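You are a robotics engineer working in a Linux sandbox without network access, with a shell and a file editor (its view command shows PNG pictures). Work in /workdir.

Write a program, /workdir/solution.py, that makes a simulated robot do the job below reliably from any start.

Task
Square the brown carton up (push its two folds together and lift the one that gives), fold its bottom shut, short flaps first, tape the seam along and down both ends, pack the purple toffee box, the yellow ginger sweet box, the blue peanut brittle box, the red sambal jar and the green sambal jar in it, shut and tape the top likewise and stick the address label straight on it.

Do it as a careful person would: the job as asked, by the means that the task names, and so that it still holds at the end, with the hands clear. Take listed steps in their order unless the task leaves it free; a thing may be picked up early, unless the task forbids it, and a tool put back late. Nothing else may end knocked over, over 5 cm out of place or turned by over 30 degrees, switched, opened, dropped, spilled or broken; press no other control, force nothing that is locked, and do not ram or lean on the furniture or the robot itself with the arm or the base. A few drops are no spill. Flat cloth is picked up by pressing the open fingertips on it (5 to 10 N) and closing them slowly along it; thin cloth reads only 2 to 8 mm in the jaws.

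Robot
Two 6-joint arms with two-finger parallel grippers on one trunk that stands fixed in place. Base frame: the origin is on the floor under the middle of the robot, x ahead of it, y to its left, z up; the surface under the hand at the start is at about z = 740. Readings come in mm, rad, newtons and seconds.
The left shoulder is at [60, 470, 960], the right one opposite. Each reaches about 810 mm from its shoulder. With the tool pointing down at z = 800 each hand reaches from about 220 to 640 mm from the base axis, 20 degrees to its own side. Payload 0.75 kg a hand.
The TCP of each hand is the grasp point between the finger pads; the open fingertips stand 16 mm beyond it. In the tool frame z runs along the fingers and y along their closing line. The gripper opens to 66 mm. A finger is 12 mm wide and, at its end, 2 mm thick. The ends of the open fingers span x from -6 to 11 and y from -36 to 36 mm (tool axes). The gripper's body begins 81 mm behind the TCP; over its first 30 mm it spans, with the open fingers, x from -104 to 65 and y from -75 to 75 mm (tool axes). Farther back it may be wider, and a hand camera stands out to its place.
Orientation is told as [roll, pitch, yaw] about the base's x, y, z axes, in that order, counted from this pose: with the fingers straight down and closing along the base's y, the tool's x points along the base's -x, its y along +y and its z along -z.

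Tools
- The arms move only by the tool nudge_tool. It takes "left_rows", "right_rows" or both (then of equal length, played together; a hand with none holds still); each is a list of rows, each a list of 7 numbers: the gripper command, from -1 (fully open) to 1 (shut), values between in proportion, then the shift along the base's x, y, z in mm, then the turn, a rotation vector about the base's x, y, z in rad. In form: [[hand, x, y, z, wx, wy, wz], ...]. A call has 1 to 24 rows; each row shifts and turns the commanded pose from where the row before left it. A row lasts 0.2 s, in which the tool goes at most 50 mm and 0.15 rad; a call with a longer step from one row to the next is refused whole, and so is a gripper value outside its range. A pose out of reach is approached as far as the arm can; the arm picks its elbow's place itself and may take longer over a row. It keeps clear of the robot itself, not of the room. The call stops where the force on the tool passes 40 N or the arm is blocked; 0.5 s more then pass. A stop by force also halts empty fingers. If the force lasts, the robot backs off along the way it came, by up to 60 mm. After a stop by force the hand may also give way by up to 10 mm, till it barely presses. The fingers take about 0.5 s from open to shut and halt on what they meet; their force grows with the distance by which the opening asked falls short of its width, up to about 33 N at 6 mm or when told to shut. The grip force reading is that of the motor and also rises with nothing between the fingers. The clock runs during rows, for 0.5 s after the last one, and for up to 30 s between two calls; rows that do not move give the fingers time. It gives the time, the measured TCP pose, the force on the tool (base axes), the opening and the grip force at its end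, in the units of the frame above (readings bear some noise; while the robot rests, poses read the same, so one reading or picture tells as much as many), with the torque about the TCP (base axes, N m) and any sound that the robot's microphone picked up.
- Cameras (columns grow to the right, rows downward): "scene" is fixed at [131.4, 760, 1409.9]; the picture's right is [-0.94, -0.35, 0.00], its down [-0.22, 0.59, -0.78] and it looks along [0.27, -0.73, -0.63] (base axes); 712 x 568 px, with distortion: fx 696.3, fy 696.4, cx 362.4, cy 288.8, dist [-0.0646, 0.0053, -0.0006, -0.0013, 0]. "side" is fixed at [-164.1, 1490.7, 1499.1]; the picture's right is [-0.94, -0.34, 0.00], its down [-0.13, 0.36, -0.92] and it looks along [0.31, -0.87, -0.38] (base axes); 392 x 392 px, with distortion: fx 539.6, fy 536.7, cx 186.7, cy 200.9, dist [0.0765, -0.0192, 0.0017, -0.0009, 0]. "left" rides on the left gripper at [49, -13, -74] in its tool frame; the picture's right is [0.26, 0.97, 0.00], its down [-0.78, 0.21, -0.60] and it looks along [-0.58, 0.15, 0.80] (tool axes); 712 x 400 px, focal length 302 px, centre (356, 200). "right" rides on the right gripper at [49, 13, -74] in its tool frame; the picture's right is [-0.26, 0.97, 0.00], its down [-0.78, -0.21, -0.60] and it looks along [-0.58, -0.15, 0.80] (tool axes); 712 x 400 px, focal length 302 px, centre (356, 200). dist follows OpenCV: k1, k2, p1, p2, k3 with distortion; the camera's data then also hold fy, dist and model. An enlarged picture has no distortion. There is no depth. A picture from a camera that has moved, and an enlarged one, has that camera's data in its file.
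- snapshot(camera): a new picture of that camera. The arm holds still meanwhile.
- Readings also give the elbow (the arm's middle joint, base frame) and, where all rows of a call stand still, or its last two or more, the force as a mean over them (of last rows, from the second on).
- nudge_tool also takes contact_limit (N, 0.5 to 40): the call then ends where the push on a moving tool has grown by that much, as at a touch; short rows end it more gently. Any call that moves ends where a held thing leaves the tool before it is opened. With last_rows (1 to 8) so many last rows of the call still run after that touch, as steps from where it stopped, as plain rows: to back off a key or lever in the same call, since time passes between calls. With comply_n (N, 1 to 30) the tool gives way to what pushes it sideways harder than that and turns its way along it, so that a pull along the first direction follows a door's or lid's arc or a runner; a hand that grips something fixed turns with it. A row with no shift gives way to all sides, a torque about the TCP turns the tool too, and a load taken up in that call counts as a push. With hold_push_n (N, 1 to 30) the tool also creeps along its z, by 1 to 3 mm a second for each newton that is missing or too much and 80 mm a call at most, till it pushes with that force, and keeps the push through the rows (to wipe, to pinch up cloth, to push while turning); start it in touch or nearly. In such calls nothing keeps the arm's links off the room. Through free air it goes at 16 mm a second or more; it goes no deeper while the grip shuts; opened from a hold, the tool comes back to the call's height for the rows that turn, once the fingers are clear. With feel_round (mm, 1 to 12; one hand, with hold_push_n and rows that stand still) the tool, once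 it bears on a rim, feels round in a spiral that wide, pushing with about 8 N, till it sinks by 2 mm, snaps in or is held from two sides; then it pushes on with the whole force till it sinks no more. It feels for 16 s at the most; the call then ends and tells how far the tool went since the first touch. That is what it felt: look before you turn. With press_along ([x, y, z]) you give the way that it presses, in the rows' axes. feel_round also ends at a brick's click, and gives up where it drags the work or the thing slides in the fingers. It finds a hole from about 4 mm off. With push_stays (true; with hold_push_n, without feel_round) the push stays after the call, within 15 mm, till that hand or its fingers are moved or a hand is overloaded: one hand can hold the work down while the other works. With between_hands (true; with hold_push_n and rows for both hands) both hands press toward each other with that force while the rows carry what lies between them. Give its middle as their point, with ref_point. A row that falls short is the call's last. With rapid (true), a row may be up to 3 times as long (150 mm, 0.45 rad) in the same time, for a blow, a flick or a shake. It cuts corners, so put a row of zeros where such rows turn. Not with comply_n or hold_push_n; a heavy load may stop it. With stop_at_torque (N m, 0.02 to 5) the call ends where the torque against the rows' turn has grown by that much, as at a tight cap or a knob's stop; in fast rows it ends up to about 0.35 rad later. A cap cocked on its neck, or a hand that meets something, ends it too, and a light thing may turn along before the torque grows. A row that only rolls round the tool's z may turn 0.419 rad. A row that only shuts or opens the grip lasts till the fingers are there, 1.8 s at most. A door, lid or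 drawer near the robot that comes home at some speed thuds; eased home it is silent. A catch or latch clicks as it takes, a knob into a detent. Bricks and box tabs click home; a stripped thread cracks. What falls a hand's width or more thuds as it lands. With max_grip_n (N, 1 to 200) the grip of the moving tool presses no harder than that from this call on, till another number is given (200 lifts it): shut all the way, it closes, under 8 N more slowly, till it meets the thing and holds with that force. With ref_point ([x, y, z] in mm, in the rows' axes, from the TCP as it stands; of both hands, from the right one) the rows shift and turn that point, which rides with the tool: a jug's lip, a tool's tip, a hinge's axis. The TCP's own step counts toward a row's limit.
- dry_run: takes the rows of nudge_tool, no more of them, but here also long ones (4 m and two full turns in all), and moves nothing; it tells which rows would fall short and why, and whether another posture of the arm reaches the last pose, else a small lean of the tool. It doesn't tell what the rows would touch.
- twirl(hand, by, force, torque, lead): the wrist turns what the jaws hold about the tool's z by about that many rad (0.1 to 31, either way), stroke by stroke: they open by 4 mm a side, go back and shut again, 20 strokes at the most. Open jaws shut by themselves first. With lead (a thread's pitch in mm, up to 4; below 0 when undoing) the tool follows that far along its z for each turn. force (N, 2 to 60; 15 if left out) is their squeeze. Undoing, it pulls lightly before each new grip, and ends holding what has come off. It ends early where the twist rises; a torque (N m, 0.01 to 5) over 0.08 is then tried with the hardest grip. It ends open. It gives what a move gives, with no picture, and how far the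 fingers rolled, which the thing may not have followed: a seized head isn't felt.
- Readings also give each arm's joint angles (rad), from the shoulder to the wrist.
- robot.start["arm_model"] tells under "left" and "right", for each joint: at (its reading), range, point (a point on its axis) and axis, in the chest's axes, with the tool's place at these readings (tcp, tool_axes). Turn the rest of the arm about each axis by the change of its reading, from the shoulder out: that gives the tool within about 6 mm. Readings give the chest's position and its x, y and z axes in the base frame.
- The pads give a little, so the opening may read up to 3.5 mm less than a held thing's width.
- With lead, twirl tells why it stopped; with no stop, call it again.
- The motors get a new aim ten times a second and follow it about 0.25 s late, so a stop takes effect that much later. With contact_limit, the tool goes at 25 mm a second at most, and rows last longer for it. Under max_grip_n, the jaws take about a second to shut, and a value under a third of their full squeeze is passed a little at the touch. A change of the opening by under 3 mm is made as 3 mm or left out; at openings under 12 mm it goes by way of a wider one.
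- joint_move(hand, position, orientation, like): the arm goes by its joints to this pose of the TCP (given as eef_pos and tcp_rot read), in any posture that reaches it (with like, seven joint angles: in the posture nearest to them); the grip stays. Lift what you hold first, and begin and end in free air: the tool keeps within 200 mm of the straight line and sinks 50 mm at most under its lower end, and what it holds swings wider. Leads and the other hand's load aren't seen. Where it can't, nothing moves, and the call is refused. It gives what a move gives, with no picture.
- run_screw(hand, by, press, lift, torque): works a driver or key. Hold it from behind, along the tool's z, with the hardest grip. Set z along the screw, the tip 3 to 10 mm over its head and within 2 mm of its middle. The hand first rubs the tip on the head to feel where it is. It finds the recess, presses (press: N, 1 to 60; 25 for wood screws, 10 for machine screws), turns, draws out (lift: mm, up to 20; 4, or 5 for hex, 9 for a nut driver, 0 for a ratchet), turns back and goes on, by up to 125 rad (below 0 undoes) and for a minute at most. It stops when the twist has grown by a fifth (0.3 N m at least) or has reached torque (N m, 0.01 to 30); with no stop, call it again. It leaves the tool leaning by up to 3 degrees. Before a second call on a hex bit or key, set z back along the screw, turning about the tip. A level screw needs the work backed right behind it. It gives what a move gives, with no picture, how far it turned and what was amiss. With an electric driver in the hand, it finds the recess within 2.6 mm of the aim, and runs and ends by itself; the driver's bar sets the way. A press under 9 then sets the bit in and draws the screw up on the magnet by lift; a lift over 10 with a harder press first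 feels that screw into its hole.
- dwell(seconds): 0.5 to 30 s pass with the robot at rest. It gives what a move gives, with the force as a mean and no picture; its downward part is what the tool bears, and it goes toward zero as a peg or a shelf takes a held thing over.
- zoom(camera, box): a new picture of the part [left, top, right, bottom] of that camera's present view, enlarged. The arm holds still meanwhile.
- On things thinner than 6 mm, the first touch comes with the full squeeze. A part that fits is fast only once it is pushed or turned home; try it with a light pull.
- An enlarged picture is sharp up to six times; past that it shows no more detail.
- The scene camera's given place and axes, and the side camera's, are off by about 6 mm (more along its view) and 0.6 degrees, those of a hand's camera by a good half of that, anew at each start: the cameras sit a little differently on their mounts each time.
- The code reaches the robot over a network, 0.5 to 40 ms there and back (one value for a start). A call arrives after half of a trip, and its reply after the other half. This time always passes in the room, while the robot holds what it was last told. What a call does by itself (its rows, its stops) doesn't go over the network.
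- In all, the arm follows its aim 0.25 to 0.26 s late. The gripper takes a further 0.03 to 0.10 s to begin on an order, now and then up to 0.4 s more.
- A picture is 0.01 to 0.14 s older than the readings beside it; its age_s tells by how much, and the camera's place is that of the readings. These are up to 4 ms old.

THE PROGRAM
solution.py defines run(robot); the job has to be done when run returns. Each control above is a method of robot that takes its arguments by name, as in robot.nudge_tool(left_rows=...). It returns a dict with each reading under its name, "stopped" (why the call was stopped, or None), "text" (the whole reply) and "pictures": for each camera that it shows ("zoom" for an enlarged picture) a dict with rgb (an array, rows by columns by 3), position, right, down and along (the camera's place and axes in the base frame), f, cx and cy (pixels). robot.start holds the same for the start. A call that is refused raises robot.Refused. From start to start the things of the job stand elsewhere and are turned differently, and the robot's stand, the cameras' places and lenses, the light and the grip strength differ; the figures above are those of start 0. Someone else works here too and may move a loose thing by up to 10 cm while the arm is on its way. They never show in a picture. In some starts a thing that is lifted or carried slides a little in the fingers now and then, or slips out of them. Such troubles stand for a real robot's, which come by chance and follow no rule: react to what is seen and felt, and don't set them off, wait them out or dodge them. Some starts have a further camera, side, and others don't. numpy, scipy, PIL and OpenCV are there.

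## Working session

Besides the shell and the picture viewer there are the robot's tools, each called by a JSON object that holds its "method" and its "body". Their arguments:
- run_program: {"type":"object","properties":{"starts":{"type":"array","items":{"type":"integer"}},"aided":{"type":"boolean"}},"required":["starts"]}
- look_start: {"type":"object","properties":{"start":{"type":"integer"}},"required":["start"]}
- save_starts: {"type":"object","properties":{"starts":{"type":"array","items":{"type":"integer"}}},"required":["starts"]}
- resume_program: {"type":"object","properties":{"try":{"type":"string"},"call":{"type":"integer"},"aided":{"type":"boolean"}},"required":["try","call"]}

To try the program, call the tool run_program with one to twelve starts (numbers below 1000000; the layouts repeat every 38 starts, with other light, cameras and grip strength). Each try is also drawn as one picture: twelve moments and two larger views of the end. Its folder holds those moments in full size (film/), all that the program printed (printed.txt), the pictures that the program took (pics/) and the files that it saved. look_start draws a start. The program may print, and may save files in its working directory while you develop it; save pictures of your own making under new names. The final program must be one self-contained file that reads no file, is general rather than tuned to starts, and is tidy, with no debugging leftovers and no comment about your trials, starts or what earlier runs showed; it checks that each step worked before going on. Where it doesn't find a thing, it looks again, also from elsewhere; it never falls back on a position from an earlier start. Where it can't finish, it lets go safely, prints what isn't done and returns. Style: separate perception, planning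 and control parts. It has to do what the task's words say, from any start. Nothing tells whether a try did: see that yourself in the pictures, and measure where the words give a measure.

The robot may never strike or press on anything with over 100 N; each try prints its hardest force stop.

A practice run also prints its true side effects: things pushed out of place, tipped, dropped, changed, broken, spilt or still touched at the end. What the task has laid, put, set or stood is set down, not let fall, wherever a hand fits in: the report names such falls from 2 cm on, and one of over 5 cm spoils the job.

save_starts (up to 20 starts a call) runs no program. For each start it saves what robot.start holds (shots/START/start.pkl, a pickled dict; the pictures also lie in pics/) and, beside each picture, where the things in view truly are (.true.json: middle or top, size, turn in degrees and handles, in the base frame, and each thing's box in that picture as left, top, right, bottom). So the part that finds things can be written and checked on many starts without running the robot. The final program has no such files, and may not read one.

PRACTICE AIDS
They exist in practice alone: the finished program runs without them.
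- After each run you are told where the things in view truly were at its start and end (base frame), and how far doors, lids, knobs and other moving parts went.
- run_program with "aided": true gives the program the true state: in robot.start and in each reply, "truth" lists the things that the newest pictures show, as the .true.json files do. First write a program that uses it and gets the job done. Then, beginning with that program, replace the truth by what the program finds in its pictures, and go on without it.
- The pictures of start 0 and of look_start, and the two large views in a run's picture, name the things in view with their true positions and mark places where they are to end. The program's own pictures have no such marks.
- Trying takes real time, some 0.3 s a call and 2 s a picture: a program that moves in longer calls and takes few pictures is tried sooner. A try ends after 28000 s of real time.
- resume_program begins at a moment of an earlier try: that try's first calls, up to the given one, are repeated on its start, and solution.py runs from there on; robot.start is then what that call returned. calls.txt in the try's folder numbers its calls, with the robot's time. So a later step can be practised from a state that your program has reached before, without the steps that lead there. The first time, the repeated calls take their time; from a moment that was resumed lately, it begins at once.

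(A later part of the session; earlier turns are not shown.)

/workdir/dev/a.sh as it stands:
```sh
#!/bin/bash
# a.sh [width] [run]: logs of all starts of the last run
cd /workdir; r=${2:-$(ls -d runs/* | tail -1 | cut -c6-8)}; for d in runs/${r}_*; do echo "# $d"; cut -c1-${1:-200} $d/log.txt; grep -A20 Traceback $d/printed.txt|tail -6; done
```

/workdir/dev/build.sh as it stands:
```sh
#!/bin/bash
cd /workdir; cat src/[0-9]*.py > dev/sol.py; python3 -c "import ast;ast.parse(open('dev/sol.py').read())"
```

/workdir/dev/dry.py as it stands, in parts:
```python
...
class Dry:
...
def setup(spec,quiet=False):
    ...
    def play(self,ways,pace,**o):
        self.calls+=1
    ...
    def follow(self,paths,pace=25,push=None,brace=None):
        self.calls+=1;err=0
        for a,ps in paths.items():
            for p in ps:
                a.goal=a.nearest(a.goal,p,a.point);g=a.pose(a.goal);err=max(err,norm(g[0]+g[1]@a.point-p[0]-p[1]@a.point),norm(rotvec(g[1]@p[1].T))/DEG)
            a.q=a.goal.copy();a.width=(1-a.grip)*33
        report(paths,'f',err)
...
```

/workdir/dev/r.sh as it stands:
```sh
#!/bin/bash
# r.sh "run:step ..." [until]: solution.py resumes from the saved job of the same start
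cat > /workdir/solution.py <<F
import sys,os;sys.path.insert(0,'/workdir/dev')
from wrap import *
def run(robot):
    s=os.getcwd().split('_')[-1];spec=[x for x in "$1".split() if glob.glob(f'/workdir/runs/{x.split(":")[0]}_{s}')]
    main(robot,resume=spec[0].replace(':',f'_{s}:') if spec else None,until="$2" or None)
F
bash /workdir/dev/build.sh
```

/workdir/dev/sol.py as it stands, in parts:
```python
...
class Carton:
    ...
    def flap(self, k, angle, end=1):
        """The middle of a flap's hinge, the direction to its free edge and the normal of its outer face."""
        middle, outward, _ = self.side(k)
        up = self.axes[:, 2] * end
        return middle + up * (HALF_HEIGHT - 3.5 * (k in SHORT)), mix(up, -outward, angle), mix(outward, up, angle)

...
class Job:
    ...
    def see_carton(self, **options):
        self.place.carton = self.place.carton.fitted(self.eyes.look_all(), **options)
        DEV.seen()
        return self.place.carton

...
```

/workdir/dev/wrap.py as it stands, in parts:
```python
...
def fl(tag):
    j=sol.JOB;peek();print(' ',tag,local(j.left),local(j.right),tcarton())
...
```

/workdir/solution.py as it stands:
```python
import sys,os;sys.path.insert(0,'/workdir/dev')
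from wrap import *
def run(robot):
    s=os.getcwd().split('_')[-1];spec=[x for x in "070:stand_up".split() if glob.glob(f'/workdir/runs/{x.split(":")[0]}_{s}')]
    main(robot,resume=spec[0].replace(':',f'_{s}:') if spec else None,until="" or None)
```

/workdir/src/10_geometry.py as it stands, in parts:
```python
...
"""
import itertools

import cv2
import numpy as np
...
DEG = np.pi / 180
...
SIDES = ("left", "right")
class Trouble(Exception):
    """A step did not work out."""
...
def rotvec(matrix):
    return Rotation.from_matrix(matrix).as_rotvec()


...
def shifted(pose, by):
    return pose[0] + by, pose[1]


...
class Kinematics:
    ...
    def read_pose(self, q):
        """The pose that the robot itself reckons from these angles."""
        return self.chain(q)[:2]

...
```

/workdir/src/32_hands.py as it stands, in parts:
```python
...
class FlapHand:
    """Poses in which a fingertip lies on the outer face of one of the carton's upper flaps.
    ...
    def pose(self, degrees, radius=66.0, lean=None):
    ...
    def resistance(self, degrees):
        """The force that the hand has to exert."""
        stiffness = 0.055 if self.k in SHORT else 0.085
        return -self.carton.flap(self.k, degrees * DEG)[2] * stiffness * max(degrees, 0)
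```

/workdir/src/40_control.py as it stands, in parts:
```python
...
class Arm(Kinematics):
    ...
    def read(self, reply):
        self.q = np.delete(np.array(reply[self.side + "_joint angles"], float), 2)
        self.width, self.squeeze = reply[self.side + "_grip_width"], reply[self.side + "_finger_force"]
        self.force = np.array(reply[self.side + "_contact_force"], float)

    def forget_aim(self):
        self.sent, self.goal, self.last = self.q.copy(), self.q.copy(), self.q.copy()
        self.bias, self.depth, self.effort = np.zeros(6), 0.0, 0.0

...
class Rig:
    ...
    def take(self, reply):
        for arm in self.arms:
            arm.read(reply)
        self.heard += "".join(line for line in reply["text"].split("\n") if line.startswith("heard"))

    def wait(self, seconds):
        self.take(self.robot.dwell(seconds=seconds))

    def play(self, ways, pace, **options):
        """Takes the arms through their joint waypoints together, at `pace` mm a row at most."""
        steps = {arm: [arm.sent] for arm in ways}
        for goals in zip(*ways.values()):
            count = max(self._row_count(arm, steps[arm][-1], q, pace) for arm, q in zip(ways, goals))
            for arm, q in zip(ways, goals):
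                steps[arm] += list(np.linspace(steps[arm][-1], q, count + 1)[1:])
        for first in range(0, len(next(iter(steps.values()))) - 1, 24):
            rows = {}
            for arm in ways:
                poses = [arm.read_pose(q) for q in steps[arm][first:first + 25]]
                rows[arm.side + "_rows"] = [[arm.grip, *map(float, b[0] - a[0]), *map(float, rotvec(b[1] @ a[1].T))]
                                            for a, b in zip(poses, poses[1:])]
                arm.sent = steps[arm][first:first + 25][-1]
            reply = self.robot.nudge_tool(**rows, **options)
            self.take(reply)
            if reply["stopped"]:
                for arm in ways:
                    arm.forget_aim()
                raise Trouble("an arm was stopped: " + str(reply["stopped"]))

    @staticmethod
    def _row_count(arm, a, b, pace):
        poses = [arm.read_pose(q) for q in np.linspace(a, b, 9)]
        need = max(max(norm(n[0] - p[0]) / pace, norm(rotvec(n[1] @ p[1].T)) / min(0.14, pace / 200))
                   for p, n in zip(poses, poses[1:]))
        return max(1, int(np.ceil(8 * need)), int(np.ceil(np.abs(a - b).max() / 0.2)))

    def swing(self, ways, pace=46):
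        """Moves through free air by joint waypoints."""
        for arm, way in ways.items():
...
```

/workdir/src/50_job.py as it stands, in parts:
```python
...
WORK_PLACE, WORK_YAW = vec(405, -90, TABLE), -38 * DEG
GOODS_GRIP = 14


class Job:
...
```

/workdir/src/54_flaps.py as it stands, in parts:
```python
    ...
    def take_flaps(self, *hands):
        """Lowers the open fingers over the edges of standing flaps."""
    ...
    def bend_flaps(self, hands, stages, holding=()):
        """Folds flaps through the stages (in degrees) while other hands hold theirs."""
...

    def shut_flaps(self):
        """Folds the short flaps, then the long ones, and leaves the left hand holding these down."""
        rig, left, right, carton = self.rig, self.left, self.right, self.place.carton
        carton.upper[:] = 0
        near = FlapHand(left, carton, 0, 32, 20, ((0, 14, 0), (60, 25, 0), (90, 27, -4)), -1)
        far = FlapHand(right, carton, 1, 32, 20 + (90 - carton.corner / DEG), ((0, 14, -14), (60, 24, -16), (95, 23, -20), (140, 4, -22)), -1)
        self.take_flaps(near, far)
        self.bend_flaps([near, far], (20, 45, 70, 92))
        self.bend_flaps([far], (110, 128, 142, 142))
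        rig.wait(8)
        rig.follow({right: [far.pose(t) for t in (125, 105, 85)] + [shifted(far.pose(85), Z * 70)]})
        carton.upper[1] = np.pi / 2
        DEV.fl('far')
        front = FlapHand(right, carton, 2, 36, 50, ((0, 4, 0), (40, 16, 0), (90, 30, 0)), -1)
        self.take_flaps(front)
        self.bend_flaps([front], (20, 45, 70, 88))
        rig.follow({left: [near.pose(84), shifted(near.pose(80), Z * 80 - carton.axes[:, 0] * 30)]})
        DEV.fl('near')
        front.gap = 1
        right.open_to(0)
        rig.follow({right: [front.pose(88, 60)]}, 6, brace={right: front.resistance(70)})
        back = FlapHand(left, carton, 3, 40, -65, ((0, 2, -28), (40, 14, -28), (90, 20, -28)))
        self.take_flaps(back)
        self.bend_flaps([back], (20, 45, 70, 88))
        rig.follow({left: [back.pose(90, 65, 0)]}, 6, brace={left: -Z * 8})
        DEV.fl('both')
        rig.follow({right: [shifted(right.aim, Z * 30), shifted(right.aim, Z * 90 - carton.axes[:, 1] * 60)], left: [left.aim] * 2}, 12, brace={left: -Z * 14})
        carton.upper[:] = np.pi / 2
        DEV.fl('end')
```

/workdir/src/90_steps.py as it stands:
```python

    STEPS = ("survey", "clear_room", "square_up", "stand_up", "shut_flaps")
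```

{"method": "resume_program", "body": {"try": "070_start26", "call": 165, "aided": true}}

```text
start 26: the program ran to its end; ended at 257 s after 40 calls; force stops 0; side effects: paket front bottom is still touched; picture: runs/072_start26/film.png
truly, at the start (base frame, mm): brown carton middle [465.0, 85.0, 742.0], turned -90.0 degrees; purple toffee box middle [489.0, 298.0, 756.0], turned -166.0 degrees; brown carton inside top [420.0, 85.0, 828.0], turned -90.0 degrees; yellow ginger sweet box middle [442.0, 471.0, 755.0], turned 134.0 degrees; blue peanut brittle box middle [679.0, 365.0, 757.0], turned 179.0 degrees; red sambal jar middle [332.0, 299.0, 770.0], turned 37.0 degrees; green sambal jar middle [319.0, 446.0, 770.0], turned -176.0 degrees; address label middle [685.0, -250.0, 815.0], turned -90.0 degrees; brown carton back bottom flap middle [371.0, -85.0, 752.0], turned to 0.0 degrees (shut 90.0, open 0.0); brown carton front bottom flap middle [371.0, 85.0, 742.0], turned to 0.0 degrees (shut 90.0, open 0.0); brown carton left bottom flap middle [375.0, 120.0, 749.0], turned to 0.0 degrees (shut 90.0, open 0.0); brown carton back wall middle [465.0, -85.0, 752.0], turned to 178.0 degrees (shut 90.0, open 0.0); brown carton left wall middle [465.0, 120.0, 749.0], turned to 2.0 degrees (shut 90.0, open 0.0); brown carton back top flap middle [559.0, -85.0, 752.0], turned to 0.0 degrees (shut 90.0, open 0.0); brown carton front top flap middle [559.0, 85.0, 742.0], turned to 0.0 degrees (shut 90.0, open 0.0); brown carton left top flap middle [555.0, 120.0, 749.0], turned to 0.0 degrees (shut 90.0, open 0.0)
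truly, at the end (base frame, mm): brown carton middle [405.0, -92.0, 873.0], turned -41.0 degrees; purple toffee box middle [542.0, 531.0, 756.0], turned -90.0 degrees; yellow ginger sweet box middle [442.0, 471.0, 755.0], turned 134.0 degrees; blue peanut brittle box middle [679.0, 365.0, 757.0], turned 179.0 degrees; red sambal jar middle [528.0, 396.0, 770.0], turned 15.0 degrees; green sambal jar middle [319.0, 446.0, 770.0], turned -176.0 degrees; address label middle [685.0, -250.0, 815.0], turned -90.0 degrees; brown carton front bottom flap middle [379.0, -122.0, 958.0], turned to -3.3 degrees (shut 90.0, open 0.0); brown carton left bottom flap middle [377.0, 0.0, 970.0], turned to 59.6 degrees (shut 90.0, open 0.0); brown carton right bottom flap middle [507.0, -98.0, 951.0], turned to 89.5 degrees (shut 90.0, open 0.0); brown carton right wall middle [551.0, -113.0, 908.0], turned to 87.8 degrees (shut 90.0, open 0.0); brown carton back bottom flap middle [490.0, -3.0, 1029.0], turned to -1.2 degrees (shut 90.0, open 0.0); brown carton left wall middle [367.0, 46.0, 908.0], turned to 87.8 degrees (shut 90.0, open 0.0); brown carton front top flap middle [429.0, -63.0, 787.0], turned to 0.1 degrees (shut 90.0, open 0.0); brown carton back wall middle [514.0, 25.0, 942.0], turned to 92.2 degrees (shut 90.0, open 0.0); brown carton left top flap middle [390.0, 73.0, 825.0], turned to -0.0 degrees (shut 90.0, open 0.0)
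truly, parts that move: brown carton back bottom flap turns from 90 (shut) to 0 (open) degrees: 0 at the start, -4.8 to 0 on the way, -1.2 at the end; brown carton front bottom flap turns from 90 (shut) to 0 (open) degrees: 0 at the start, -9.7 to 3.8 on the way, -3.3 at the end; brown carton left bottom flap turns from 90 (shut) to 0 (open) degrees: 0 at the start, 0 to 100.6 on the way, 59.6 at the end; brown carton back wall turns from 90 (shut) to 0 (open) degrees: 178 at the start, 91.5 to 178 on the way, 92.2 at the end; brown carton left wall turns from 90 (shut) to 0 (open) degrees: 2 at the start, 2 to 88.5 on the way, 87.8 at the end; brown carton back top flap turns from 90 (shut) to 0 (open) degrees: 0 at the start, 0 to 1.6 on the way, 1.6 at the end; brown carton front top flap turns from 90 (shut) to 0 (open) degrees: 0 at the start, -3.1 to 0.2 on the way, 0.1 at the end; brown carton left top flap turns from 90 (shut) to 0 (open) degrees: 0 at the start, 0 to 0 on the way, -0 at the end
```

```bash
cd /workdir; bash dev/a.sh 170
```

```text
# runs/072_start26
  take L[-120   21  113]m[ 1 -1  1]F[1 0 1] R[130  25 106]m[-5  1  9]F[3 5 1] T[342, -147, 876] -38/90 w82,82 B -0 0 0 -1 T -0 0 0~ 0~
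  20 L[-87  18 115]m[ 3 -3  0]F[-9  2  0] R[100  29 111]m[-11   1   4]F[7 4 1] T[341, -147, 876] -38/90 w80,80 B 14 12 -0 -1 T -0 0 0~ 0~
  45 L[-61  12 104]m[ 2  1 -2]F[-6  0  3] R[ 79  30 103]m[-15   2  -2]F[7 3 3] T[341, -151, 876] -38/90 w80,80 B 40 36 -6 -5 T -0 0 0~ 0~
  70 L[-42  16  80]m[-1 -5  0]F[-5  2  8] R[57 32 80]m[-9  3 -1]F[8 2 5] T[351, -157, 876] -37/90 w86,86 B 68 67 -5 -5 T -0 0 0~ 0~
  92 L[-39  11  48]m[ 1 -1  7]F[0 1 3] R[31 34 48]m[11  1  6]F[3 3 4] T[354, -160, 876] -34/90 w88,88 B 98 97 -2 -2 T -0 0~ 0~ 0~
  110 L[-39  10  48]m[1 0 7]F[0 0 4] R[36 35 27]m[9 0 5]F[-1  4  2] T[354, -161, 876] -34/90 w88,88 B 98 113 -2 -2 T -0~ 0~ 0~ 0
  128 L[-38   9  49]m[0 0 7]F[2 0 4] R[60 33  9]m[-6  2  2]F[-2  6  1] T[354, -161, 876] -34/90 w88,88 B 99 135 -2 -2 T -0~ 0 0~ 0~
  142 L[-38   9  48]m[0 0 8]F[2 0 3] R[73 31  2]m[-9  2 -3]F[-3  1  0] T[354, -163, 876] -35/90 w88,88 B 99 146 -2 -2 T -0~ 0 0~ 0~
  142 L[-38   9  48]m[0 0 8]F[1 0 3] R[74 32  0]m[-10   2  -2]F[-2  0  3] T[354, -163, 876] -35/90 w88,88 B 99 148 -2 -2 T -0~ 0 0~ 0~
  far L[-40   2  49]m[2 8 7]F[ 1 -1  3] R[ 19  41 136]m[24 -6 -4]F[ 0 -1 -1] T[351, -164, 876] -34/90 w88,88~ B 99 90 -1 -1 T -0 0~ 0~ 0
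  take L[-40   3  47]m[2 6 9]F[ 3 -1  3] R[ 40 -85 120]m[-1  2 -5]F[0 1 1] T[351, -164, 876] -34/90 w88,88~ B 100 90 -1 -1 T -0 0~ 0~ 1
  20 L[-39   8  46]m[1 1 9]F[0 1 4] R[ 39 -47 120]m[ 0  0 -3]F[ 1 -1  1] T[366, -149, 876] -25/90 w88,88 B 99 90 2 -1 T -0 0~ 0~ 2
  45 L[-39  10  46]m[ 1  0 10]F[1 1 2] R[ 39 -24 103]m[1 1 2]F[1 0 3] T[381, -134, 876] -16/90 w88,88 B 99 90 4 -1 T -0 0~ 0~ 2~
  70 L[-39  10  46]m[ 1  0 10]F[1 1 2] R[ 39 -10  80]m[1 2 4]F[1 0 6] T[389, -121, 876] -13/90 w88,88 B 99 90 -1 -1 T -0 0~ -3 2~
  88 L[-39  10  46]m[ 1  0 10]F[ 1 -1  2] R[40 -7 60]m[0 4 5]F[0 0 8] T[390, -119, 876] -14/90 w88,88 B 99 90 -10 -1 T -0 0~ -2 2~
  near L[-66   6 144]m[-3  4  6]F[ 0  0 -2] R[40 -6 60]m[0 4 5]F[0 1 6] T[390, -118, 876] -14/90 w88,88 B 60 90 -10 -1 T -0~ 0 -2 2~
  [204] stopped in row 3 (right hand): the held thing left the tool; the commanded pose is now the measured one 
Traceback (most recent call last):
  File "/workdir/dev/wrap.py", line 80, in main
    getattr(job,name)();save(job,name);print(f'== {name} call {p.n} sim {p.t:.0f} real {time.time()-t0:.0f}',tcarton())
    ~~~~~~~~~~~~~~~~~^^
  File "/workdir/dev/sol.py", line 1436, in shut_flaps
    rig.follow({right: [front.pose(88, 60)]}, 6, brace={right: front.resistance(70)})
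    ~~~~~~~~~~^^^^^^^^^^^^^^^^^^^^^^^^^^^^^^^^^^^^^^^^^^^^^^^^^^^^^^^^^^^^^^^^^^^^^^^
  File "/workdir/dev/sol.py", line 1035, in follow
    self.play(ways, pace)
    ~~~~~~~~~^^^^^^^^^^^^
  File "/workdir/dev/sol.py", line 1004, in play
    raise Trouble("an arm was stopped: " + str(reply["stopped"]))
sol.Trouble: an arm was stopped: stopped in row 3 (right hand): the held thing left the tool; the commanded pose is now the measured one

== fail 204
T[405, -92, 873] -41/66 w88,88 B 60 90 -3 -1 T -0~ 0 0 2~
```

```bash
cd /workdir; for r in 034 035 036 037 038 039 040 041 042; do d=$(ls -d runs/${r}_*|head -1); echo "#### $d $(head -c 200 $d/calls.txt | head -1)"; grep -h "carton" $d/log.txt 2>/dev/null | cut -c1-110 | awk 'NR%2==1' | head -9; done
```

```text
#### runs/034_start3 1 4.2 s nudge_tool
   carton [297.0, -119.0, 876.0] -42.0 90 wall 84 bot LRFB 36 37 -2 -2 top ?~ 0 ?~ -0~
   carton [290.0, -101.0, 876.0] -54.0 90 wall 80 bot LRFB 65 49 -17 -8 top 1 0~ ?~ -0~
   carton [274.0, -42.0, 876.0] -67.0 90 wall 80 bot LRFB 33 24 -12 -5 top 1~ 0~ 1 -0~
#### runs/035_start3 1 4.2 s nudge_tool
   carton [306.0, -122.0, 876.0] -41.0 90 wall 88~ bot LRFB 79 89 -2 -2 top 1 0 ?~ 2
up   carton [305.0, -122.0, 876.0] -41.0 90 wall 88 bot LRFB 43 51 -1 -2 top 1 0 -0~ 1~
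up   carton [305.0, -123.0, 876.0] -42.0 90 wall 89 bot LRFB 45 55 -1 -2 top 1 0 0~ 1~
up   carton [305.0, -123.0, 876.0] -42.0 90 wall 89 bot LRFB 54 64 -1 -1 top 1 0 1~ 1~
dn   carton [305.0, -124.0, 876.0] -42.0 90 wall 89~ bot LRFB 89 110 -1 -1 top 1~ 0 1 1
up   carton [303.0, -122.0, 876.0] -43.0 90 wall 90 bot LRFB 56 65 -1 -2 top 1 0 0~ 1~
#### runs/036_start3 1 4.2 s nudge_tool
   carton [303.0, -122.0, 876.0] -43.0 90 wall 90 bot LRFB 56 65 -1 -2 top ?~ 0 ?~ ?~
   carton [329.0, -95.0, 876.0] -40.0 90 wall 88 bot LRFB 56 65 1 1 top ?~ 0~ -1 ?~
   carton [343.0, -75.0, 876.0] -40.0 90 wall 88 bot LRFB 56 65 -7 1 top ?~ 0~ -5 ?~
   carton [343.0, -77.0, 876.0] -36.0 83 wall 90 bot LRFB 61 65 -11 1 top ?~ 0~ -3 ?~
#### runs/037_start3 1 4.2 s nudge_tool
   carton [303.0, -122.0, 876.0] -43.0 90 wall 90 bot LRFB 56 65 -1 -2 top ?~ 0 ?~ ?~
   carton [331.0, -97.0, 873.0] -46.0 90 wall 90 bot LRFB 56 65 4 5 top ?~ 0~ -18 ?~
   carton [346.0, -90.0, 876.0] -43.0 90 wall 89 bot LRFB 56 65 3 3 top ?~ 0~ -8 ?~
#### runs/038_start3 1 4.2 s nudge_tool
   carton [294.0, -116.0, 876.0] -43.0 90 wall 88 bot LRFB 73 107 -1 -2 top 1~ 0 ?~ ?~
   carton [293.0, -118.0, 876.0] -43.0 90 wall 88 bot LRFB 86 137 -0 -2 top 1~ 0 ?~ ?~
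   carton [293.0, -115.0, 878.0] -43.0 90 wall 88 bot LRFB 89 150 5 -2 top 1~ 0 ?~ ?~
#### runs/039_start3 1 4.2 s nudge_tool
   carton [305.0, -117.0, 876.0] -47.0 90 wall 88 bot LRFB 130 113 -1 -1 top 1 0~ ?~ ?~
   carton [320.0, -106.0, 876.0] -49.0 90 wall 90 bot LRFB 67 92 5 7 top 1~ 0~ -1 1~
   carton [346.0, -93.0, 877.0] -45.0 90 wall 88 bot LRFB 67 92 2 3 top 1~ 0~ -1 16~
   carton [353.0, -87.0, 876.0] -45.0 90 wall 88 bot LRFB 67 92 0 2 top 1~ 0~ -6~ 6
#### runs/040_start3 1 4.2 s nudge_tool
#### runs/041_start3 1 4.2 s nudge_tool
6   carton [304.0, -119.0, 876.0] -47.0 90 wall 88 bot LRFB 130 114 -1 -1 top 1 0 ?~ 1~
14   carton [302.0, -118.0, 876.0] -47.0 90 wall 88 bot LRFB 128 116 -1 -1 top 1 0~ ?~ 1~
30   carton [298.0, -116.0, 876.0] -48.0 90 wall 88 bot LRFB 129 113 -1 -1 top 1 0 ?~ 1~
30   carton [295.0, -112.0, 876.0] -48.0 90 wall 88 bot LRFB 126 115 -1 -1 top 1 0~ ?~ 1~
15   carton [286.0, -104.0, 876.0] -48.0 90 wall 88 bot LRFB 145 119 -1 -1 top 1 0~ ?~ 1~
   carton [295.0, -101.0, 876.0] -47.0 90 wall 88 bot LRFB 88 92 12 8 top 1~ 0~ -0 1~
   carton [290.0, -107.0, 876.0] -48.0 90 wall 88 bot LRFB 89 92 57 21 top 1~ 0~ 1~ -4
   carton [277.0, -122.0, 876.0] -46.0 90 wall 88 bot LRFB 90 92 84 16 top 1~ 0~ 9~ -5
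#### runs/042_start3 1 4.2 s nudge_tool
   carton [299.0, -97.0, 876.0] -47.0 90 wall 88 bot LRFB 88 92 15 16 top ?~ ?~ -0 1~
   carton [313.0, -83.0, 874.0] -46.0 89 wall 88 bot LRFB 89 92 26 56 top ?~ ?~ -14 1~
   carton [310.0, -87.0, 874.0] -42.0 89 wall 88 bot LRFB 90 92 16 84 top 1 ?~ -11~ 1~
```

```bash
cd /workdir; for r in 043 044 045 046; do d=$(ls -d runs/${r}_*|head -1); echo "#### $d"; grep -h "carton" $d/log.txt 2>/dev/null | cut -c1-110 | head -12; done; cat runs/043*/solution.py; cat runs/044*/solution.py
```

```text
#### runs/043_start3
   carton [299.0, -99.0, 876.0] -48.0 90 wall 88 bot LRFB 88 92 12 15 top ?~ ?~ -0 2~
   carton [301.0, -97.0, 876.0] -48.0 90 wall 88 bot LRFB 89 92 51 52 top ?~ ?~ 6 2~
   carton [306.0, -93.0, 876.0] -48.0 90 wall 88~ bot LRFB 89 92 56 66 top ?~ ?~ 2 4
   carton [300.0, -99.0, 876.0] -48.0 90 wall 88~ bot LRFB 90 92 76 90 top ?~ ?~ 8 -1
   carton [301.0, -95.0, 876.0] -46.0 90 wall 88~ bot LRFB 89 92 44 53 top 1 0~ 1~ 0
   carton [292.0, -112.0, 876.0] -42.0 90 wall 88 bot LRFB 90 92 44 90 top 1 0~ 1~ 0
#### runs/044_start3
   carton [302.0, -93.0, 876.0] -46.0 90 wall 88 bot LRFB 90 92 85 90 top 1 ?~ -0 2~
#### runs/045_start3
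#### runs/046_start3
import sys;sys.path.insert(0,'/workdir/dev')
from lib import *
def run(robot):
    b=boot(robot);cam=b.snap('scene');off={'left':A(12,12,0),'right':A(0,0,-6)}
    M,s,n,w=box_true(b);sd={'left':1,'right':-1}
    def fp(h,a):
        o=n*sd[h];H=M+o*85+Z*50.5+s*(-10 if h=='left' else 10)+off[h]
        r=66;lo=np.interp(a,(0,40,90),(0,12,30));ls=-25 if h=='left' else 20
        z=-unit(Z+o*np.tan(lo*D)+s*np.tan(ls*D))
        R=frame(z,y=n);sg=np.sign(R[:,1]@o)
        t=H+r*(Z*np.cos(a*D)-o*np.sin(a*D))+3.7*(o*np.cos(a*D)+Z*np.sin(a*D))
        return t-R@A(2,18*sg,16),R
    b.g={h:-.09 for h in SH};b.quiet=True;bias=None
    b.path({h:[fp(h,-8)] for h in SH})
    for As in ((0,8,16,24),(32,41,50),(60,70),(80,88,92)):
        bias=track(b,{h:[fp(h,a) for a in As] for h in SH},bias=bias);b.show()
        b.zoom_at('scene',M+Z*50,200,cam);b.carton()
    b.take(robot.dwell(seconds=8))
    b.path({h:[fp(h,70),fp(h,50),(fp(h,50)[0]+Z*45+n*sd[h]*10,None)] for h in SH})
    b.rel('right',Z*20-n*150,step=45);b.zoom_at('scene',M+Z*50,200,cam);b.carton()
    M,s,n,w=box_true(b);h='left';R=frame(-unit(Z-s*.6),y=n);T=M-s*70+Z*54+off[h]-R@A(2,0,16)
    b.g[h]=-1;settle(b,{h:(T+Z*60,R)},n=1);b.snap(h)
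    track(b,{h:[(T+Z*z,R) for z in (40,25,12,4,0,-3)]},fmax=18);b.show();b.zoom_at('scene',M+Z*50,200,cam);b.carton()
import sys;sys.path.insert(0,'/workdir/dev')
from lib import *
def run(robot):
    b=boot(robot);cam=b.snap('scene')
    M,s,n,w=box_true(b);h='left';R=frame(-unit(Z-s*.6),y=n);T=M-s*70+Z*54-R@A(2,0,16)+A(-2,-2,0)
    b.g[h]=-1;b.g['right']=-1;settle(b,{h:(T+Z*75,R)},n=1);b.snap(h);b.quiet=True
    track(b,{h:[(T+Z*z,R) for z in (55,40,25,12,4,0,-3)]},fmax=20);b.quiet=False;b.show();b.zoom_at('scene',M+Z*50,200,cam);b.carton();b.snap(h)
    h='right'
    jgo(b,{h:(A(330,-440,1000),Ry(10*D)@R0)});b.snap(h)
    g=b.truth['red tape gun'];G=A(*g['centre']);gx=Rz(g['yaw']*D)@A(1,0,0);gy=np.cross(Z,gx)
    be=30*D
    R=frame(-Z*np.cos(be)+gx*np.sin(be),y=gy);P=G-gx*42-gy*17-Z*5
    b.g[h]=-.5;settle(b,{h:(P-R[:,2]*80,R)},n=1)
    settle(b,{h:(P,R)},n=2)
    b.grip(h,1);b.snap(h)
    b.rel(h,Z*120,step=10);b.take(robot.dwell(seconds=1));b.show();b.snap(h);tr(b,'red tape gun')
```

```bash
cd /workdir; python3 - <<'E'
p='src/54_flaps.py';s=open(p).read()
i=s.index("    def shut_flaps(self):")
s=s[:i]+'''    def fold_short_flaps(self):
        """Folds both short flaps, and each so far beyond shut that it stays down."""
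        rig, carton = self.rig, self.place.carton
        carton.upper[:] = 0
        stances = (0, 14, -12), (60, 25, -16), (95, 27, -20), (140, 4, -21)
        skew = np.clip(90 - carton.corner / DEG, -10, 10) * 0.6
        near = FlapHand(self.left, carton, 0, 32, 15 - skew, stances)
        far = FlapHand(self.right, carton, 1, 32, 15 + skew, stances, -1)
        self.take_flaps(near, far)
        self.bend_flaps([near, far], (20, 45, 70, 88))
        for hand in (far, near):
            self.bend_flaps([hand], (110, 124, OVER, OVER))
            rig.wait(8)
            if hand is far:
                self.bend_flaps([hand], (95,))
        rig.follow({hand.arm: [hand.pose(t) for t in np.linspace(hand.degrees, 78, 4)[1:]] + [shifted(hand.pose(78), Z * 75)]
                    for hand in (near, far)})
        carton.upper[:2] = 86 * DEG
        DEV.fl('short')

    def fold_long_flaps(self):
        """Folds both long flaps, and leaves the left hand holding them down astride the seam."""
        rig, left, right, carton = self.rig, self.left, self.right, self.place.carton
        front = FlapHand(right, carton, 2, 36, -40, ((0, 0, 24), (40, 12, 24), (90, 30, 24)), -1)
        back = FlapHand(left, carton, 3, 38, -60, ((0, 0, -28), (40, 12, -28), (90, 26, -28)))
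        self.take_flaps(front, back)
        self.bend_flaps([front, back], (15, 35, 55, 72, 88, 90))
        rig.follow({left: [back.pose(90, 66, 0)]}, 6, brace={left: -Z * 8})
        DEV.fl('both')
        rig.follow({right: [shifted(right.aim, Z * 30), shifted(right.aim, Z * 90 + carton.axes @ (50, -50, 0))], left: [left.aim] * 2},
                   12, brace={left: -Z * 14})
        carton.upper[:] = np.pi / 2
        DEV.fl('end')
'''
open(p,'w').write(s)
p='src/50_job.py';s=open(p).read()
s=s.replace("GOODS_GRIP = 14\n","GOODS_GRIP = 14\nOVER = 131\n")
open(p,'w').write(s)
p='src/32_hands.py';s=open(p).read()
s=s.replace("""        stiffness = 0.055 if self.k in SHORT else 0.085
        return -self.carton.flap(self.k, degrees * DEG)[2] * stiffness * max(degrees, 0)""",
"""        return -self.carton.flap(self.k, degrees * DEG)[2] * (3.5 if self.k in SHORT else 5.5)""")
open(p,'w').write(s)
p='src/90_steps.py'
open(p,'w').write('\n    STEPS = ("survey", "clear_room", "square_up", "stand_up", "fold_short_flaps", "fold_long_flaps")\n')
p='src/40_control.py';s=open(p).read()
old=s[s.index("        steps = {arm: [arm.sent] for arm in ways}"):s.index("    @staticmethod\n    def _row_count")]
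new='''        steps = {arm: [arm.sent] for arm in ways}
        for goals in zip(*ways.values()):
            count = max(self._row_count(arm, steps[arm][-1], q, pace) for arm, q in zip(ways, goals))
            for arm, q in zip(ways, goals):
                steps[arm] += list(np.linspace(steps[arm][-1], q, count + 1)[1:])
        for first in range(0, len(next(iter(steps.values()))) - 1, 24):
            rows = {}
            for arm in ways:
                poses = [arm.read_pose(q) for q in steps[arm][first:first + 25]]
                rows[arm.side + "_rows"] = [[arm.grip, *map(float, b[0] - a[0]), *map(float, rotvec(b[1] @ a[1].T))]
                                            for a, b in zip(poses, poses[1:])]
                arm.sent = steps[arm][first:first + 25][-1]
            reply = self.robot.nudge_tool(**rows, **options)
            self.take(reply)
            if reply["stopped"]:
                stop = re.search(r"row (\\d+) .(\\w+) hand.: the held thing left", reply["stopped"])
                if stop and not len(dict(zip(SIDES, self.arms))[stop[2]].load):
                    for arm in ways:
                        arm.sent = arm.q.copy()
                    return self.play({arm: steps[arm][first + int(stop[1]):] for arm in ways}, pace, **options)
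                for arm in ways:
                    arm.forget_aim()
                raise Trouble("an arm was stopped: " + reply["stopped"])

'''
s=s.replace(old,new)
open(p,'w').write(s)
p='src/10_geometry.py';s=open(p).read()
s=s.replace("import itertools\n","import itertools\nimport re\n")
open(p,'w').write(s)
E
bash dev/r.sh "070:stand_up"; cat > dev/t4.py <<'E'
from dry import *
j=setup('070_start26:stand_up');j.fold_short_flaps();print();j.fold_long_flaps();print(j.rig.calls)
E
cd dev; python3 t4.py
```

```text
s1 l q[ 68  28  54 -15  87 108] mg0.52 body96 link206 st188 ob290 apart403
s1 r q[ 29  40  33  15  99 -12] mg0.15 body96 link156 st168 ob309 apart163
f l q[ 68  29  60 -15  81 109] mg0.62 body54 link173 st186 ob288 r q[ 29  37  48  15  88 -14] mg0.41 body54 link139 st174 ob288 apart146
f l q[ 67  36  50 -17  81 108] mg0.45 body45 link155 st175 ob277 r q[ 32  34  54  18  84 -14] mg0.52 body45 link136 st179 ob304 apart90
f l q[ 67  38  49 -20  76 108] mg0.43 body27 link146 st169 ob273 r q[ 33  32  60  23  79 -16] mg0.61 body32 link121 st182 ob307 apart62
f l q[ 68  41  50 -24  71 110] mg0.46 body2 link120 st164 ob269 r q[ 33  31  68  27  72 -20] mg0.63 body15 link99 st184 ob306 apart44
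f l q[ 68  42  52 -26  68 112] mg0.43 body-10 link101 st161 ob267 r q[ 33  30  73  30  66 -24] mg0.64 body10 link82 st185 ob303 apart37
f r q[ 36  29  79  23  58 -21] mg0.66 body8 link68 st187 ob299 apart27
f r q[ 38  29  81  16  52 -15] mg0.66 body8 link59 st187 ob291 apart15
f r q[ 39  29  82  11  50 -12] mg0.66 body8 link55 st187 ob287 apart12
f r q[ 39  29  82  11  50 -12] mg0.66 body8 link55 st187 ob287 apart12
f r q[ 33  30  75  31  64 -26] mg0.64 body8 link74 st185 ob301 apart37
f l q[ 68  50  41 -24  78 109] mg0.29 body-13 link70 st143 ob253 apart29
f l q[ 67  59  25 -22  90 106] mg0.02 body-14 link48 st121 ob236 apart30
f l q[ 67  60  24 -21  92 106] mg0.00 body-13 link43 st118 ob234 apart31 ERR2
f l q[ 67  60  24 -21  92 106] mg0.00 body-13 link43 st118 ob234 apart31 ERR2
f l q[ 68  44  32 -23  84 104] mg0.14 body61 link161 st157 ob264 r q[ 33  29  58  27  81 -15] mg0.60 body65 link152 st187 ob342 apart40

s4 r q[43 14 78 22 92 83] mg0.54 body77 link185 st209 ob439 apart-3
s1 l q[54 25 61 -6 64 14] mg0.65 body74 link188 st193 ob283 apart77
f r q[43 16 83 22 86 80] mg0.64 body36 link150 st206 ob418 l q[55 26 68 -7 57 17] mg0.72 body38 link158 st192 ob283 apart67
f r q[43 19 78 23 83 81] mg0.69 body42 link146 st202 ob402 l q[57 27 66 -4 57 16] mg0.70 body41 link158 st190 ob282 apart33
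f r q[43 20 79 24 76 80] mg0.81 body33 link146 st201 ob393 l q[57 27 68  2 54 13] mg0.70 body35 link154 st190 ob282 apart10
f r q[43 19 84 26 67 78] mg0.84 body28 link157 st202 ob386 l q[56 28 70  9 50  9] mg0.69 body31 link156 st189 ob281 apart3
f r q[43 18 90 29 57 74] mg0.86 body39 link176 st204 ob384 l q[56 28 73 15 46  4] mg0.68 body38 link166 st188 ob279 apart8
f r q[43 17 96 34 47 69] mg0.88 body43 link177 st205 ob386 l q[54 29 76 23 43 -3] mg0.66 body41 link174 st187 ob276 apart5
f r q[43 17 97 35 46 68] mg0.88 body50 link176 st205 ob387 l q[54 29 76 24 42 -4] mg0.66 body50 link177 st186 ob276 apart5
f l q[ 64  34  66 -12  53  28] mg0.58 body49 link174 st177 ob276 apart-9
f r q[35  5 96 31 61 69] mg1.07 body145 link266 st217 ob427 l q[ 64  34  66 -12  53  28] mg0.58 body49 link174 st177 ob276 apart33
28
```

```bash
cd /workdir; python3 - <<'E'
p='src/54_flaps.py';s=open(p).read()
old=s[s.index("        carton.upper[:] = 0\n"):s.index("        self.take_flaps(near, far)")]
s=s.replace(old,'''        carton.upper[:], carton.corner = 0, np.pi / 2
        stances = np.array([(0, 14, 12), (60, 25, 15), (95, 27, 18), (140, 4, 18)])
        near = FlapHand(self.left, carton, 0, 32, -9, stances, -1)
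        far = FlapHand(self.right, carton, 1, 32, 9, stances * (1, 1, -1), -1)
''')
s=s.replace("36, -40, ((0, 0, 24), (40, 12, 24), (90, 30, 24)), -1)","36, -35, ((0, 0, 24), (40, 12, 28), (90, 30, 30)), -1)")
s=s.replace("self.take_flaps(front, back)","self.take_flaps(back, front)")
s=s.replace("        carton.upper[:2] = 86 * DEG\n        DEV.fl('short')\n","        carton.upper[:2] = 86 * DEG\n        self.see_carton()\n")
open(p,'w').write(s)
E
bash dev/r.sh "070:stand_up"; cd dev; python3 t4.py | cut -c1-150
```

```text
s1 l q[ 62  23  63   7  75 -68] mg0.68 body95 link210 st197 ob294 apart396
s1 r q[ 28  40  34  16 100 -19] mg0.17 body95 link157 st169 ob316 apart163
f l q[ 61  24  68   7  69 -69] mg0.75 body54 link176 st194 ob291 r q[ 29  36  49  16  90 -22] mg0.43 body54 link140 st176 ob296 apart146
f l q[ 60  29  61   7  67 -70] mg0.65 body45 link160 st187 ob281 r q[ 31  33  55  19  86 -21] mg0.55 body46 link137 st181 ob314 apart91
f l q[ 59  31  62   7  60 -70] mg0.63 body29 link141 st183 ob277 r q[ 32  31  62  24  82 -23] mg0.63 body29 link123 st184 ob318 apart65
f l q[ 59  32  65   8  53 -71] mg0.60 body6 link117 st181 ob274 r q[ 33  30  69  28  77 -27] mg0.64 body6 link101 st185 ob316 apart46
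f l q[ 58  33  67  10  48 -73] mg0.59 body-4 link99 st179 ob272 r q[ 33  30  73  30  72 -30] mg0.65 body-4 link83 st185 ob311 apart37
f r q[ 35  29  79  24  63 -28] mg0.67 body-5 link71 st187 ob313 apart34
f r q[ 37  28  82  17  57 -23] mg0.68 body-5 link63 st188 ob306 apart27
f r q[ 38  28  83  13  54 -20] mg0.68 body-5 link59 st188 ob301 apart23
f r q[ 38  28  83  13  54 -20] mg0.68 body-5 link59 st188 ob301 apart23
f r q[ 32  30  75  31  70 -31] mg0.64 body-4 link76 st185 ob309 apart38
f l q[ 57  39  61  14  55 -76] mg0.50 body-5 link72 st168 ob260 apart35
f l q[ 56  44  54  16  64 -77] mg0.41 body-5 link54 st158 ob249 apart30
f l q[ 56  46  51  17  68 -77] mg0.37 body-5 link46 st153 ob244 apart25
f l q[ 56  46  51  17  68 -77] mg0.37 body-5 link46 st153 ob244 apart25
f l q[ 58  32  52   8  64 -70] mg0.50 body64 link164 st181 ob274 r q[ 33  29  59  27  86 -21] mg0.60 body64 link154 st188 ob347 apart41

s1 l q[54 23 65 -6 63 15] mg0.72 body74 link190 st197 ob288 apart93
s1 r q[41 14 78 22 93 81] mg0.52 body77 link185 st208 ob431 apart99
f l q[55 24 72 -7 56 17] mg0.76 body38 link159 st195 ob287 r q[41 17 82 22 87 78] mg0.63 body36 link150 st205 ob411 apart85
f r q[40 20 77 24 85 79] mg0.66 body38 link143 st201 ob392 l q[57 25 70 -4 56 17] mg0.74 body41 link160 st194 ob287 apart55
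f r q[40 21 78 28 78 77] mg0.77 body25 link141 st200 ob379 l q[57 25 71  2 53 14] mg0.74 body35 link155 st194 ob286 apart31
f r q[39 21 83 31 70 74] mg0.81 body17 link149 st200 ob370 l q[57 25 74  9 48  9] mg0.73 body31 link157 st193 ob285 apart28
f r q[39 20 88 35 61 70] mg0.82 body28 link168 st201 ob367 l q[56 26 76 15 45  4] mg0.71 body38 link167 st191 ob283 apart28
f r q[39 19 94 41 53 64] mg0.84 body30 link168 st202 ob369 l q[55 27 79 23 41 -4] mg0.70 body41 link175 st190 ob280 apart28
f r q[39 19 95 42 51 63] mg0.84 body37 link167 st202 ob370 l q[55 27 79 24 41 -5] mg0.70 body50 link178 st190 ob280 apart28
f l q[ 64  32  70 -13  52  29] mg0.61 body56 link182 st181 ob280 apart17
f r q[30  8 93 37 67 65] mg0.97 body134 link257 st215 ob411 l q[ 64  32  70 -13  52  29] mg0.61 body56 link182 st181 ob280 apart57
28
```

{"method": "resume_program", "body": {"try": "070_start26", "call": 165, "aided": true}}

```text
start 26: the program ran to its end; ended at 271 s after 48 calls; force stops 0; side effects: paket back bottom is still touched; paket front bottom is still touched; picture: runs/073_start26/film.png
truly, at the start (base frame, mm): brown carton middle [465.0, 85.0, 742.0], turned -90.0 degrees; purple toffee box middle [489.0, 298.0, 756.0], turned -166.0 degrees; brown carton inside top [420.0, 85.0, 828.0], turned -90.0 degrees; yellow ginger sweet box middle [442.0, 471.0, 755.0], turned 134.0 degrees; blue peanut brittle box middle [679.0, 365.0, 757.0], turned 179.0 degrees; red sambal jar middle [332.0, 299.0, 770.0], turned 37.0 degrees; green sambal jar middle [319.0, 446.0, 770.0], turned -176.0 degrees; address label middle [685.0, -250.0, 815.0], turned -90.0 degrees; brown carton back bottom flap middle [371.0, -85.0, 752.0], turned to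 0.0 degrees (shut 90.0, open 0.0); brown carton front bottom flap middle [371.0, 85.0, 742.0], turned to 0.0 degrees (shut 90.0, open 0.0); brown carton left bottom flap middle [375.0, 120.0, 749.0], turned to 0.0 degrees (shut 90.0, open 0.0); brown carton back wall middle [465.0, -85.0, 752.0], turned to 178.0 degrees (shut 90.0, open 0.0); brown carton left wall middle [465.0, 120.0, 749.0], turned to 2.0 degrees (shut 90.0, open 0.0); brown carton back top flap middle [559.0, -85.0, 752.0], turned to 0.0 degrees (shut 90.0, open 0.0); brown carton front top flap middle [559.0, 85.0, 742.0], turned to 0.0 degrees (shut 90.0, open 0.0); brown carton left top flap middle [555.0, 120.0, 749.0], turned to 0.0 degrees (shut 90.0, open 0.0)
truly, at the end (base frame, mm): brown carton middle [368.0, -141.0, 877.0], turned -41.0 degrees; purple toffee box middle [542.0, 531.0, 756.0], turned -90.0 degrees; brown carton inside top [425.0, -75.0, 920.0], turned -41.0 degrees; yellow ginger sweet box middle [442.0, 471.0, 755.0], turned 134.0 degrees; blue peanut brittle box middle [679.0, 365.0, 757.0], turned 179.0 degrees; red sambal jar middle [528.0, 396.0, 770.0], turned 15.0 degrees; green sambal jar middle [319.0, 446.0, 770.0], turned -176.0 degrees; address label middle [685.0, -250.0, 815.0], turned -90.0 degrees; brown carton front bottom flap middle [375.0, -134.0, 969.0], turned to 12.3 degrees (shut 90.0, open 0.0); brown carton back bottom flap middle [478.0, -13.0, 968.0], turned to 6.9 degrees (shut 90.0, open 0.0); brown carton left bottom flap middle [365.0, -23.0, 931.0], turned to 79.1 degrees (shut 90.0, open 0.0); brown carton right bottom flap middle [485.0, -127.0, 931.0], turned to 78.8 degrees (shut 90.0, open 0.0); brown carton back wall middle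 [481.0, -10.0, 875.0], turned to 90.0 degrees (shut 90.0, open 0.0); brown carton left wall middle [332.0, 4.0, 876.0], turned to 90.0 degrees (shut 90.0, open 0.0); brown carton right wall middle [517.0, -155.0, 876.0], turned to 90.0 degrees (shut 90.0, open 0.0); brown carton front top flap middle [367.0, -142.0, 783.0], turned to -0.2 degrees (shut 90.0, open 0.0)
truly, parts that move: brown carton back bottom flap turns from 90 (shut) to 0 (open) degrees: 0 at the start, -2.6 to 13.8 on the way, 6.9 at the end; brown carton front bottom flap turns from 90 (shut) to 0 (open) degrees: 0 at the start, -1.7 to 14 on the way, 12.3 at the end; brown carton left bottom flap turns from 90 (shut) to 0 (open) degrees: 0 at the start, 0 to 130.8 on the way, 79.1 at the end; brown carton back wall turns from 90 (shut) to 0 (open) degrees: 178 at the start, 90 to 178 on the way, 90 at the end; brown carton left wall turns from 90 (shut) to 0 (open) degrees: 2 at the start, 2 to 90 on the way, 90 at the end; brown carton back top flap turns from 90 (shut) to 0 (open) degrees: 0 at the start, 0 to 0 on the way, 0 at the end; brown carton front top flap turns from 90 (shut) to 0 (open) degrees: 0 at the start, -5.7 to 0.2 on the way, -0.2 at the end; brown carton left top flap turns from 90 (shut) to 0 (open) degrees: 0 at the start, 0 to 0 on the way, -0 at the end
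```

```bash
cd /workdir; bash dev/a.sh 170
```

```text
# runs/073_start26
  take L[-122   -5  116]m[ 0 -3 -1]F[1 0 2] R[125   7 106]m[-3  1  9]F[3 5 1] T[342, -147, 876] -38/90 w82,82 B -0 0 0 -1 T -0 0 0~ 0~
  20 L[-89  -6 110]m[ 3 -2  5]F[-10   1  -1] R[ 88   9 110]m[-2 -1  5]F[8 4 1] T[343, -152, 877] -38/90 w87,87 B 22 15 0 -1 T -0 0 0~ 0~
  45 L[-65 -13 102]m[4 5 0]F[-4 -1  2] R[ 71   5 100]m[-10   3   2]F[6 4 1] T[342, -158, 876] -37/90 w86,86 B 44 38 -0 -1 T -0 0 0~ 0~
  70 L[-47 -10  81]m[ 2  3 -1]F[-3 -1  5] R[53  6 81]m[-8  2 -2]F[6 3 3] T[344, -158, 876] -37/90 w87,87 B 69 67 -2 -1 T -0 0 0~ 0~
  88 L[-39  -7  58]m[-1  0  1]F[ 0 -1  2] R[38  8 62]m[ 1 -1 -2]F[4 3 3] T[346, -158, 876] -37/90 w88,88 B 91 88 -2 -1 T -0 0~ 0~ 0~
  110 L[-39  -7  57]m[0 0 3]F[ 0 -1  4] R[40  8 33]m[ 1 -1  0]F[2 3 3] T[346, -158, 876] -38/90 w88,88 B 92 111 -2 -1 T -0~ 0 0~ 0~
  124 L[-39  -7  57]m[0 0 3]F[ 0 -1  5] R[45  8 17]m[ 3  0 -1]F[1 5 2] T[346, -158, 876] -38/90 w88,88 B 92 123 -2 -1 T -0~ 0 0~ 0~
  131 L[-38  -3  57]m[-2 -4  3]F[ 1 -2  4] R[50  8  9]m[ 2  0 -1]F[-1  2  2] T[348, -158, 876] -38/90 w89,89 B 92 130 -2 -1 T -0~ 0 0~ 0~
  131 L[-38  -3  57]m[-2 -4  3]F[ 1 -2  4] R[51  8  9]m[1 0 0]F[0 3 3] T[348, -158, 876] -38/90 w89,89 B 92 130 -2 -1 T -0~ 0 0~ 0~
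  95 L[-38  -3  55]m[-2 -4  5]F[-1 -1  3] R[34  6 50]m[6 1 2]F[-2 -4  0] T[349, -158, 876] -38/90 w89,89 B 93 97 -2 -1 T -0~ 0 0~ 0~
  110 L[-41  -4  34]m[-1 -3 -1]F[-5  0  3] R[33  6 51]m[6 0 1]F[-2 -4  0] T[348, -157, 876] -38/90 w89,89 B 110 97 -2 -3 T -0 0~ 0~ 0~
  124 L[-46  -7  17]m[-1 -1 -1]F[-5  1  3] R[34  7 52]m[5 0 0]F[-1 -2  0] T[348, -157, 876] -38/90 w88,88 B 124 96 -2 -2 T -0 0~ 0~ 0~
  131 L[-52  -8   8]m[ 0 -1  0]F[-4  1  2] R[34  7 52]m[6 0 0]F[-2 -3  1] T[346, -155, 876] -38/90 w88,88 B 130 96 -2 -2 T -0 0~ 0~ 0~
  131 L[-52  -8   9]m[ 0  0 -1]F[-4  1  2] R[34  7 52]m[6 0 0]F[-1 -3  0] T[346, -155, 876] -38/90 w88,88 B 131 96 -2 -2 T -0 0~ 0~ 0~
   M[400 -81 876] yaw-39 cor90 up[86 86  0  0] lo[0 0 0 0] sh0.99 | T[346, -153, 876] -38/90 w88,88 B 79 79 -2 -2 T -0 0~ 0~ 0~
== fold_short_flaps call 203 sim 259 real 69 T[346, -153, 876] -38/90 w88,88 B 79 79 -2 -2 T -0 0~ 0~ 0~
  take L[-62  83 120]m[ 2  0 -5]F[ 2 -1  1] R[-35 -85 120]m[ 0  1 -6]F[0 0 2] T[346, -153, 876] -38/90 w88,88 B 79 79 -2 -2 T -0~ 0~ -0 0~
  15 L[-66  51 115]m[5 2 1]F[-8 10  1] R[-27 -57 115]m[-7  3  1]F[  1 -14   2] T[352, -158, 876] -38/90 w90,90 B 79 79 13 13 T -0~ 0~ -0 0~
  35 L[-54  69 114]m[ -8 -38  -5]F[-11  18  13] R[-24 -38 116]m[-9  6 -7]F[  5 -19  16] T[363, -147, 876] -41/90 w90,90 B 80 79 14 14 T -0~ 0~ -6 0~
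  [212] stopped in row 5 (left hand): the arm was blocked (hand on something outside); the commanded pose is now the measured one 
me);print(f'== {name} call {p.n} sim {p.t:.0f} real {time.time()-t0:.0f}',tcarton())
    ~~~~~~~~~~~~~~~~~^^
  File "/workdir/dev/sol.py", line 1447, in fold_long_flaps
    self.bend_flaps([front, back], (15, 35, 55, 72, 88, 90))
    ~~~~~~~~~~~~~~~^^^^^^^^^^^^^^^^^^^^^^^^^^^^^^^^^^^^^^^^^
  File "/workdir/dev/sol.py", line 1417, in bend_flaps
    self.rig.follow(paths, 12, brace={hand.arm: hand.resistance(degrees) for hand in hands})
    ~~~~~~~~~~~~~~~^^^^^^^^^^^^^^^^^^^^^^^^^^^^^^^^^^^^^^^^^^^^^^^^^^^^^^^^^^^^^^^^^^^^^^^^^
  File "/workdir/dev/sol.py", line 1040, in follow
    self.play(ways, pace)
    ~~~~~~~~~^^^^^^^^^^^^
  File "/workdir/dev/sol.py", line 1009, in play
    raise Trouble("an arm was stopped: " + reply["stopped"])
sol.Trouble: an arm was stopped: stopped in row 5 (left hand): the arm was blocked (hand on something outside); the commanded pose is now the measured one

== fail 212
T[368, -141, 876] -41/91 w90,90 B 79 79 12 7 T -0~ 0~ -0 0~
```

```bash
cd /workdir; sed -i 's/^OVER = 131/OVER = 148/' src/50_job.py; sed -i 's/(110, 124, OVER, OVER)/(115, 135, OVER, OVER)/' src/54_flaps.py; bash dev/r.sh "070:stand_up"
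```

```text
(no output)
```

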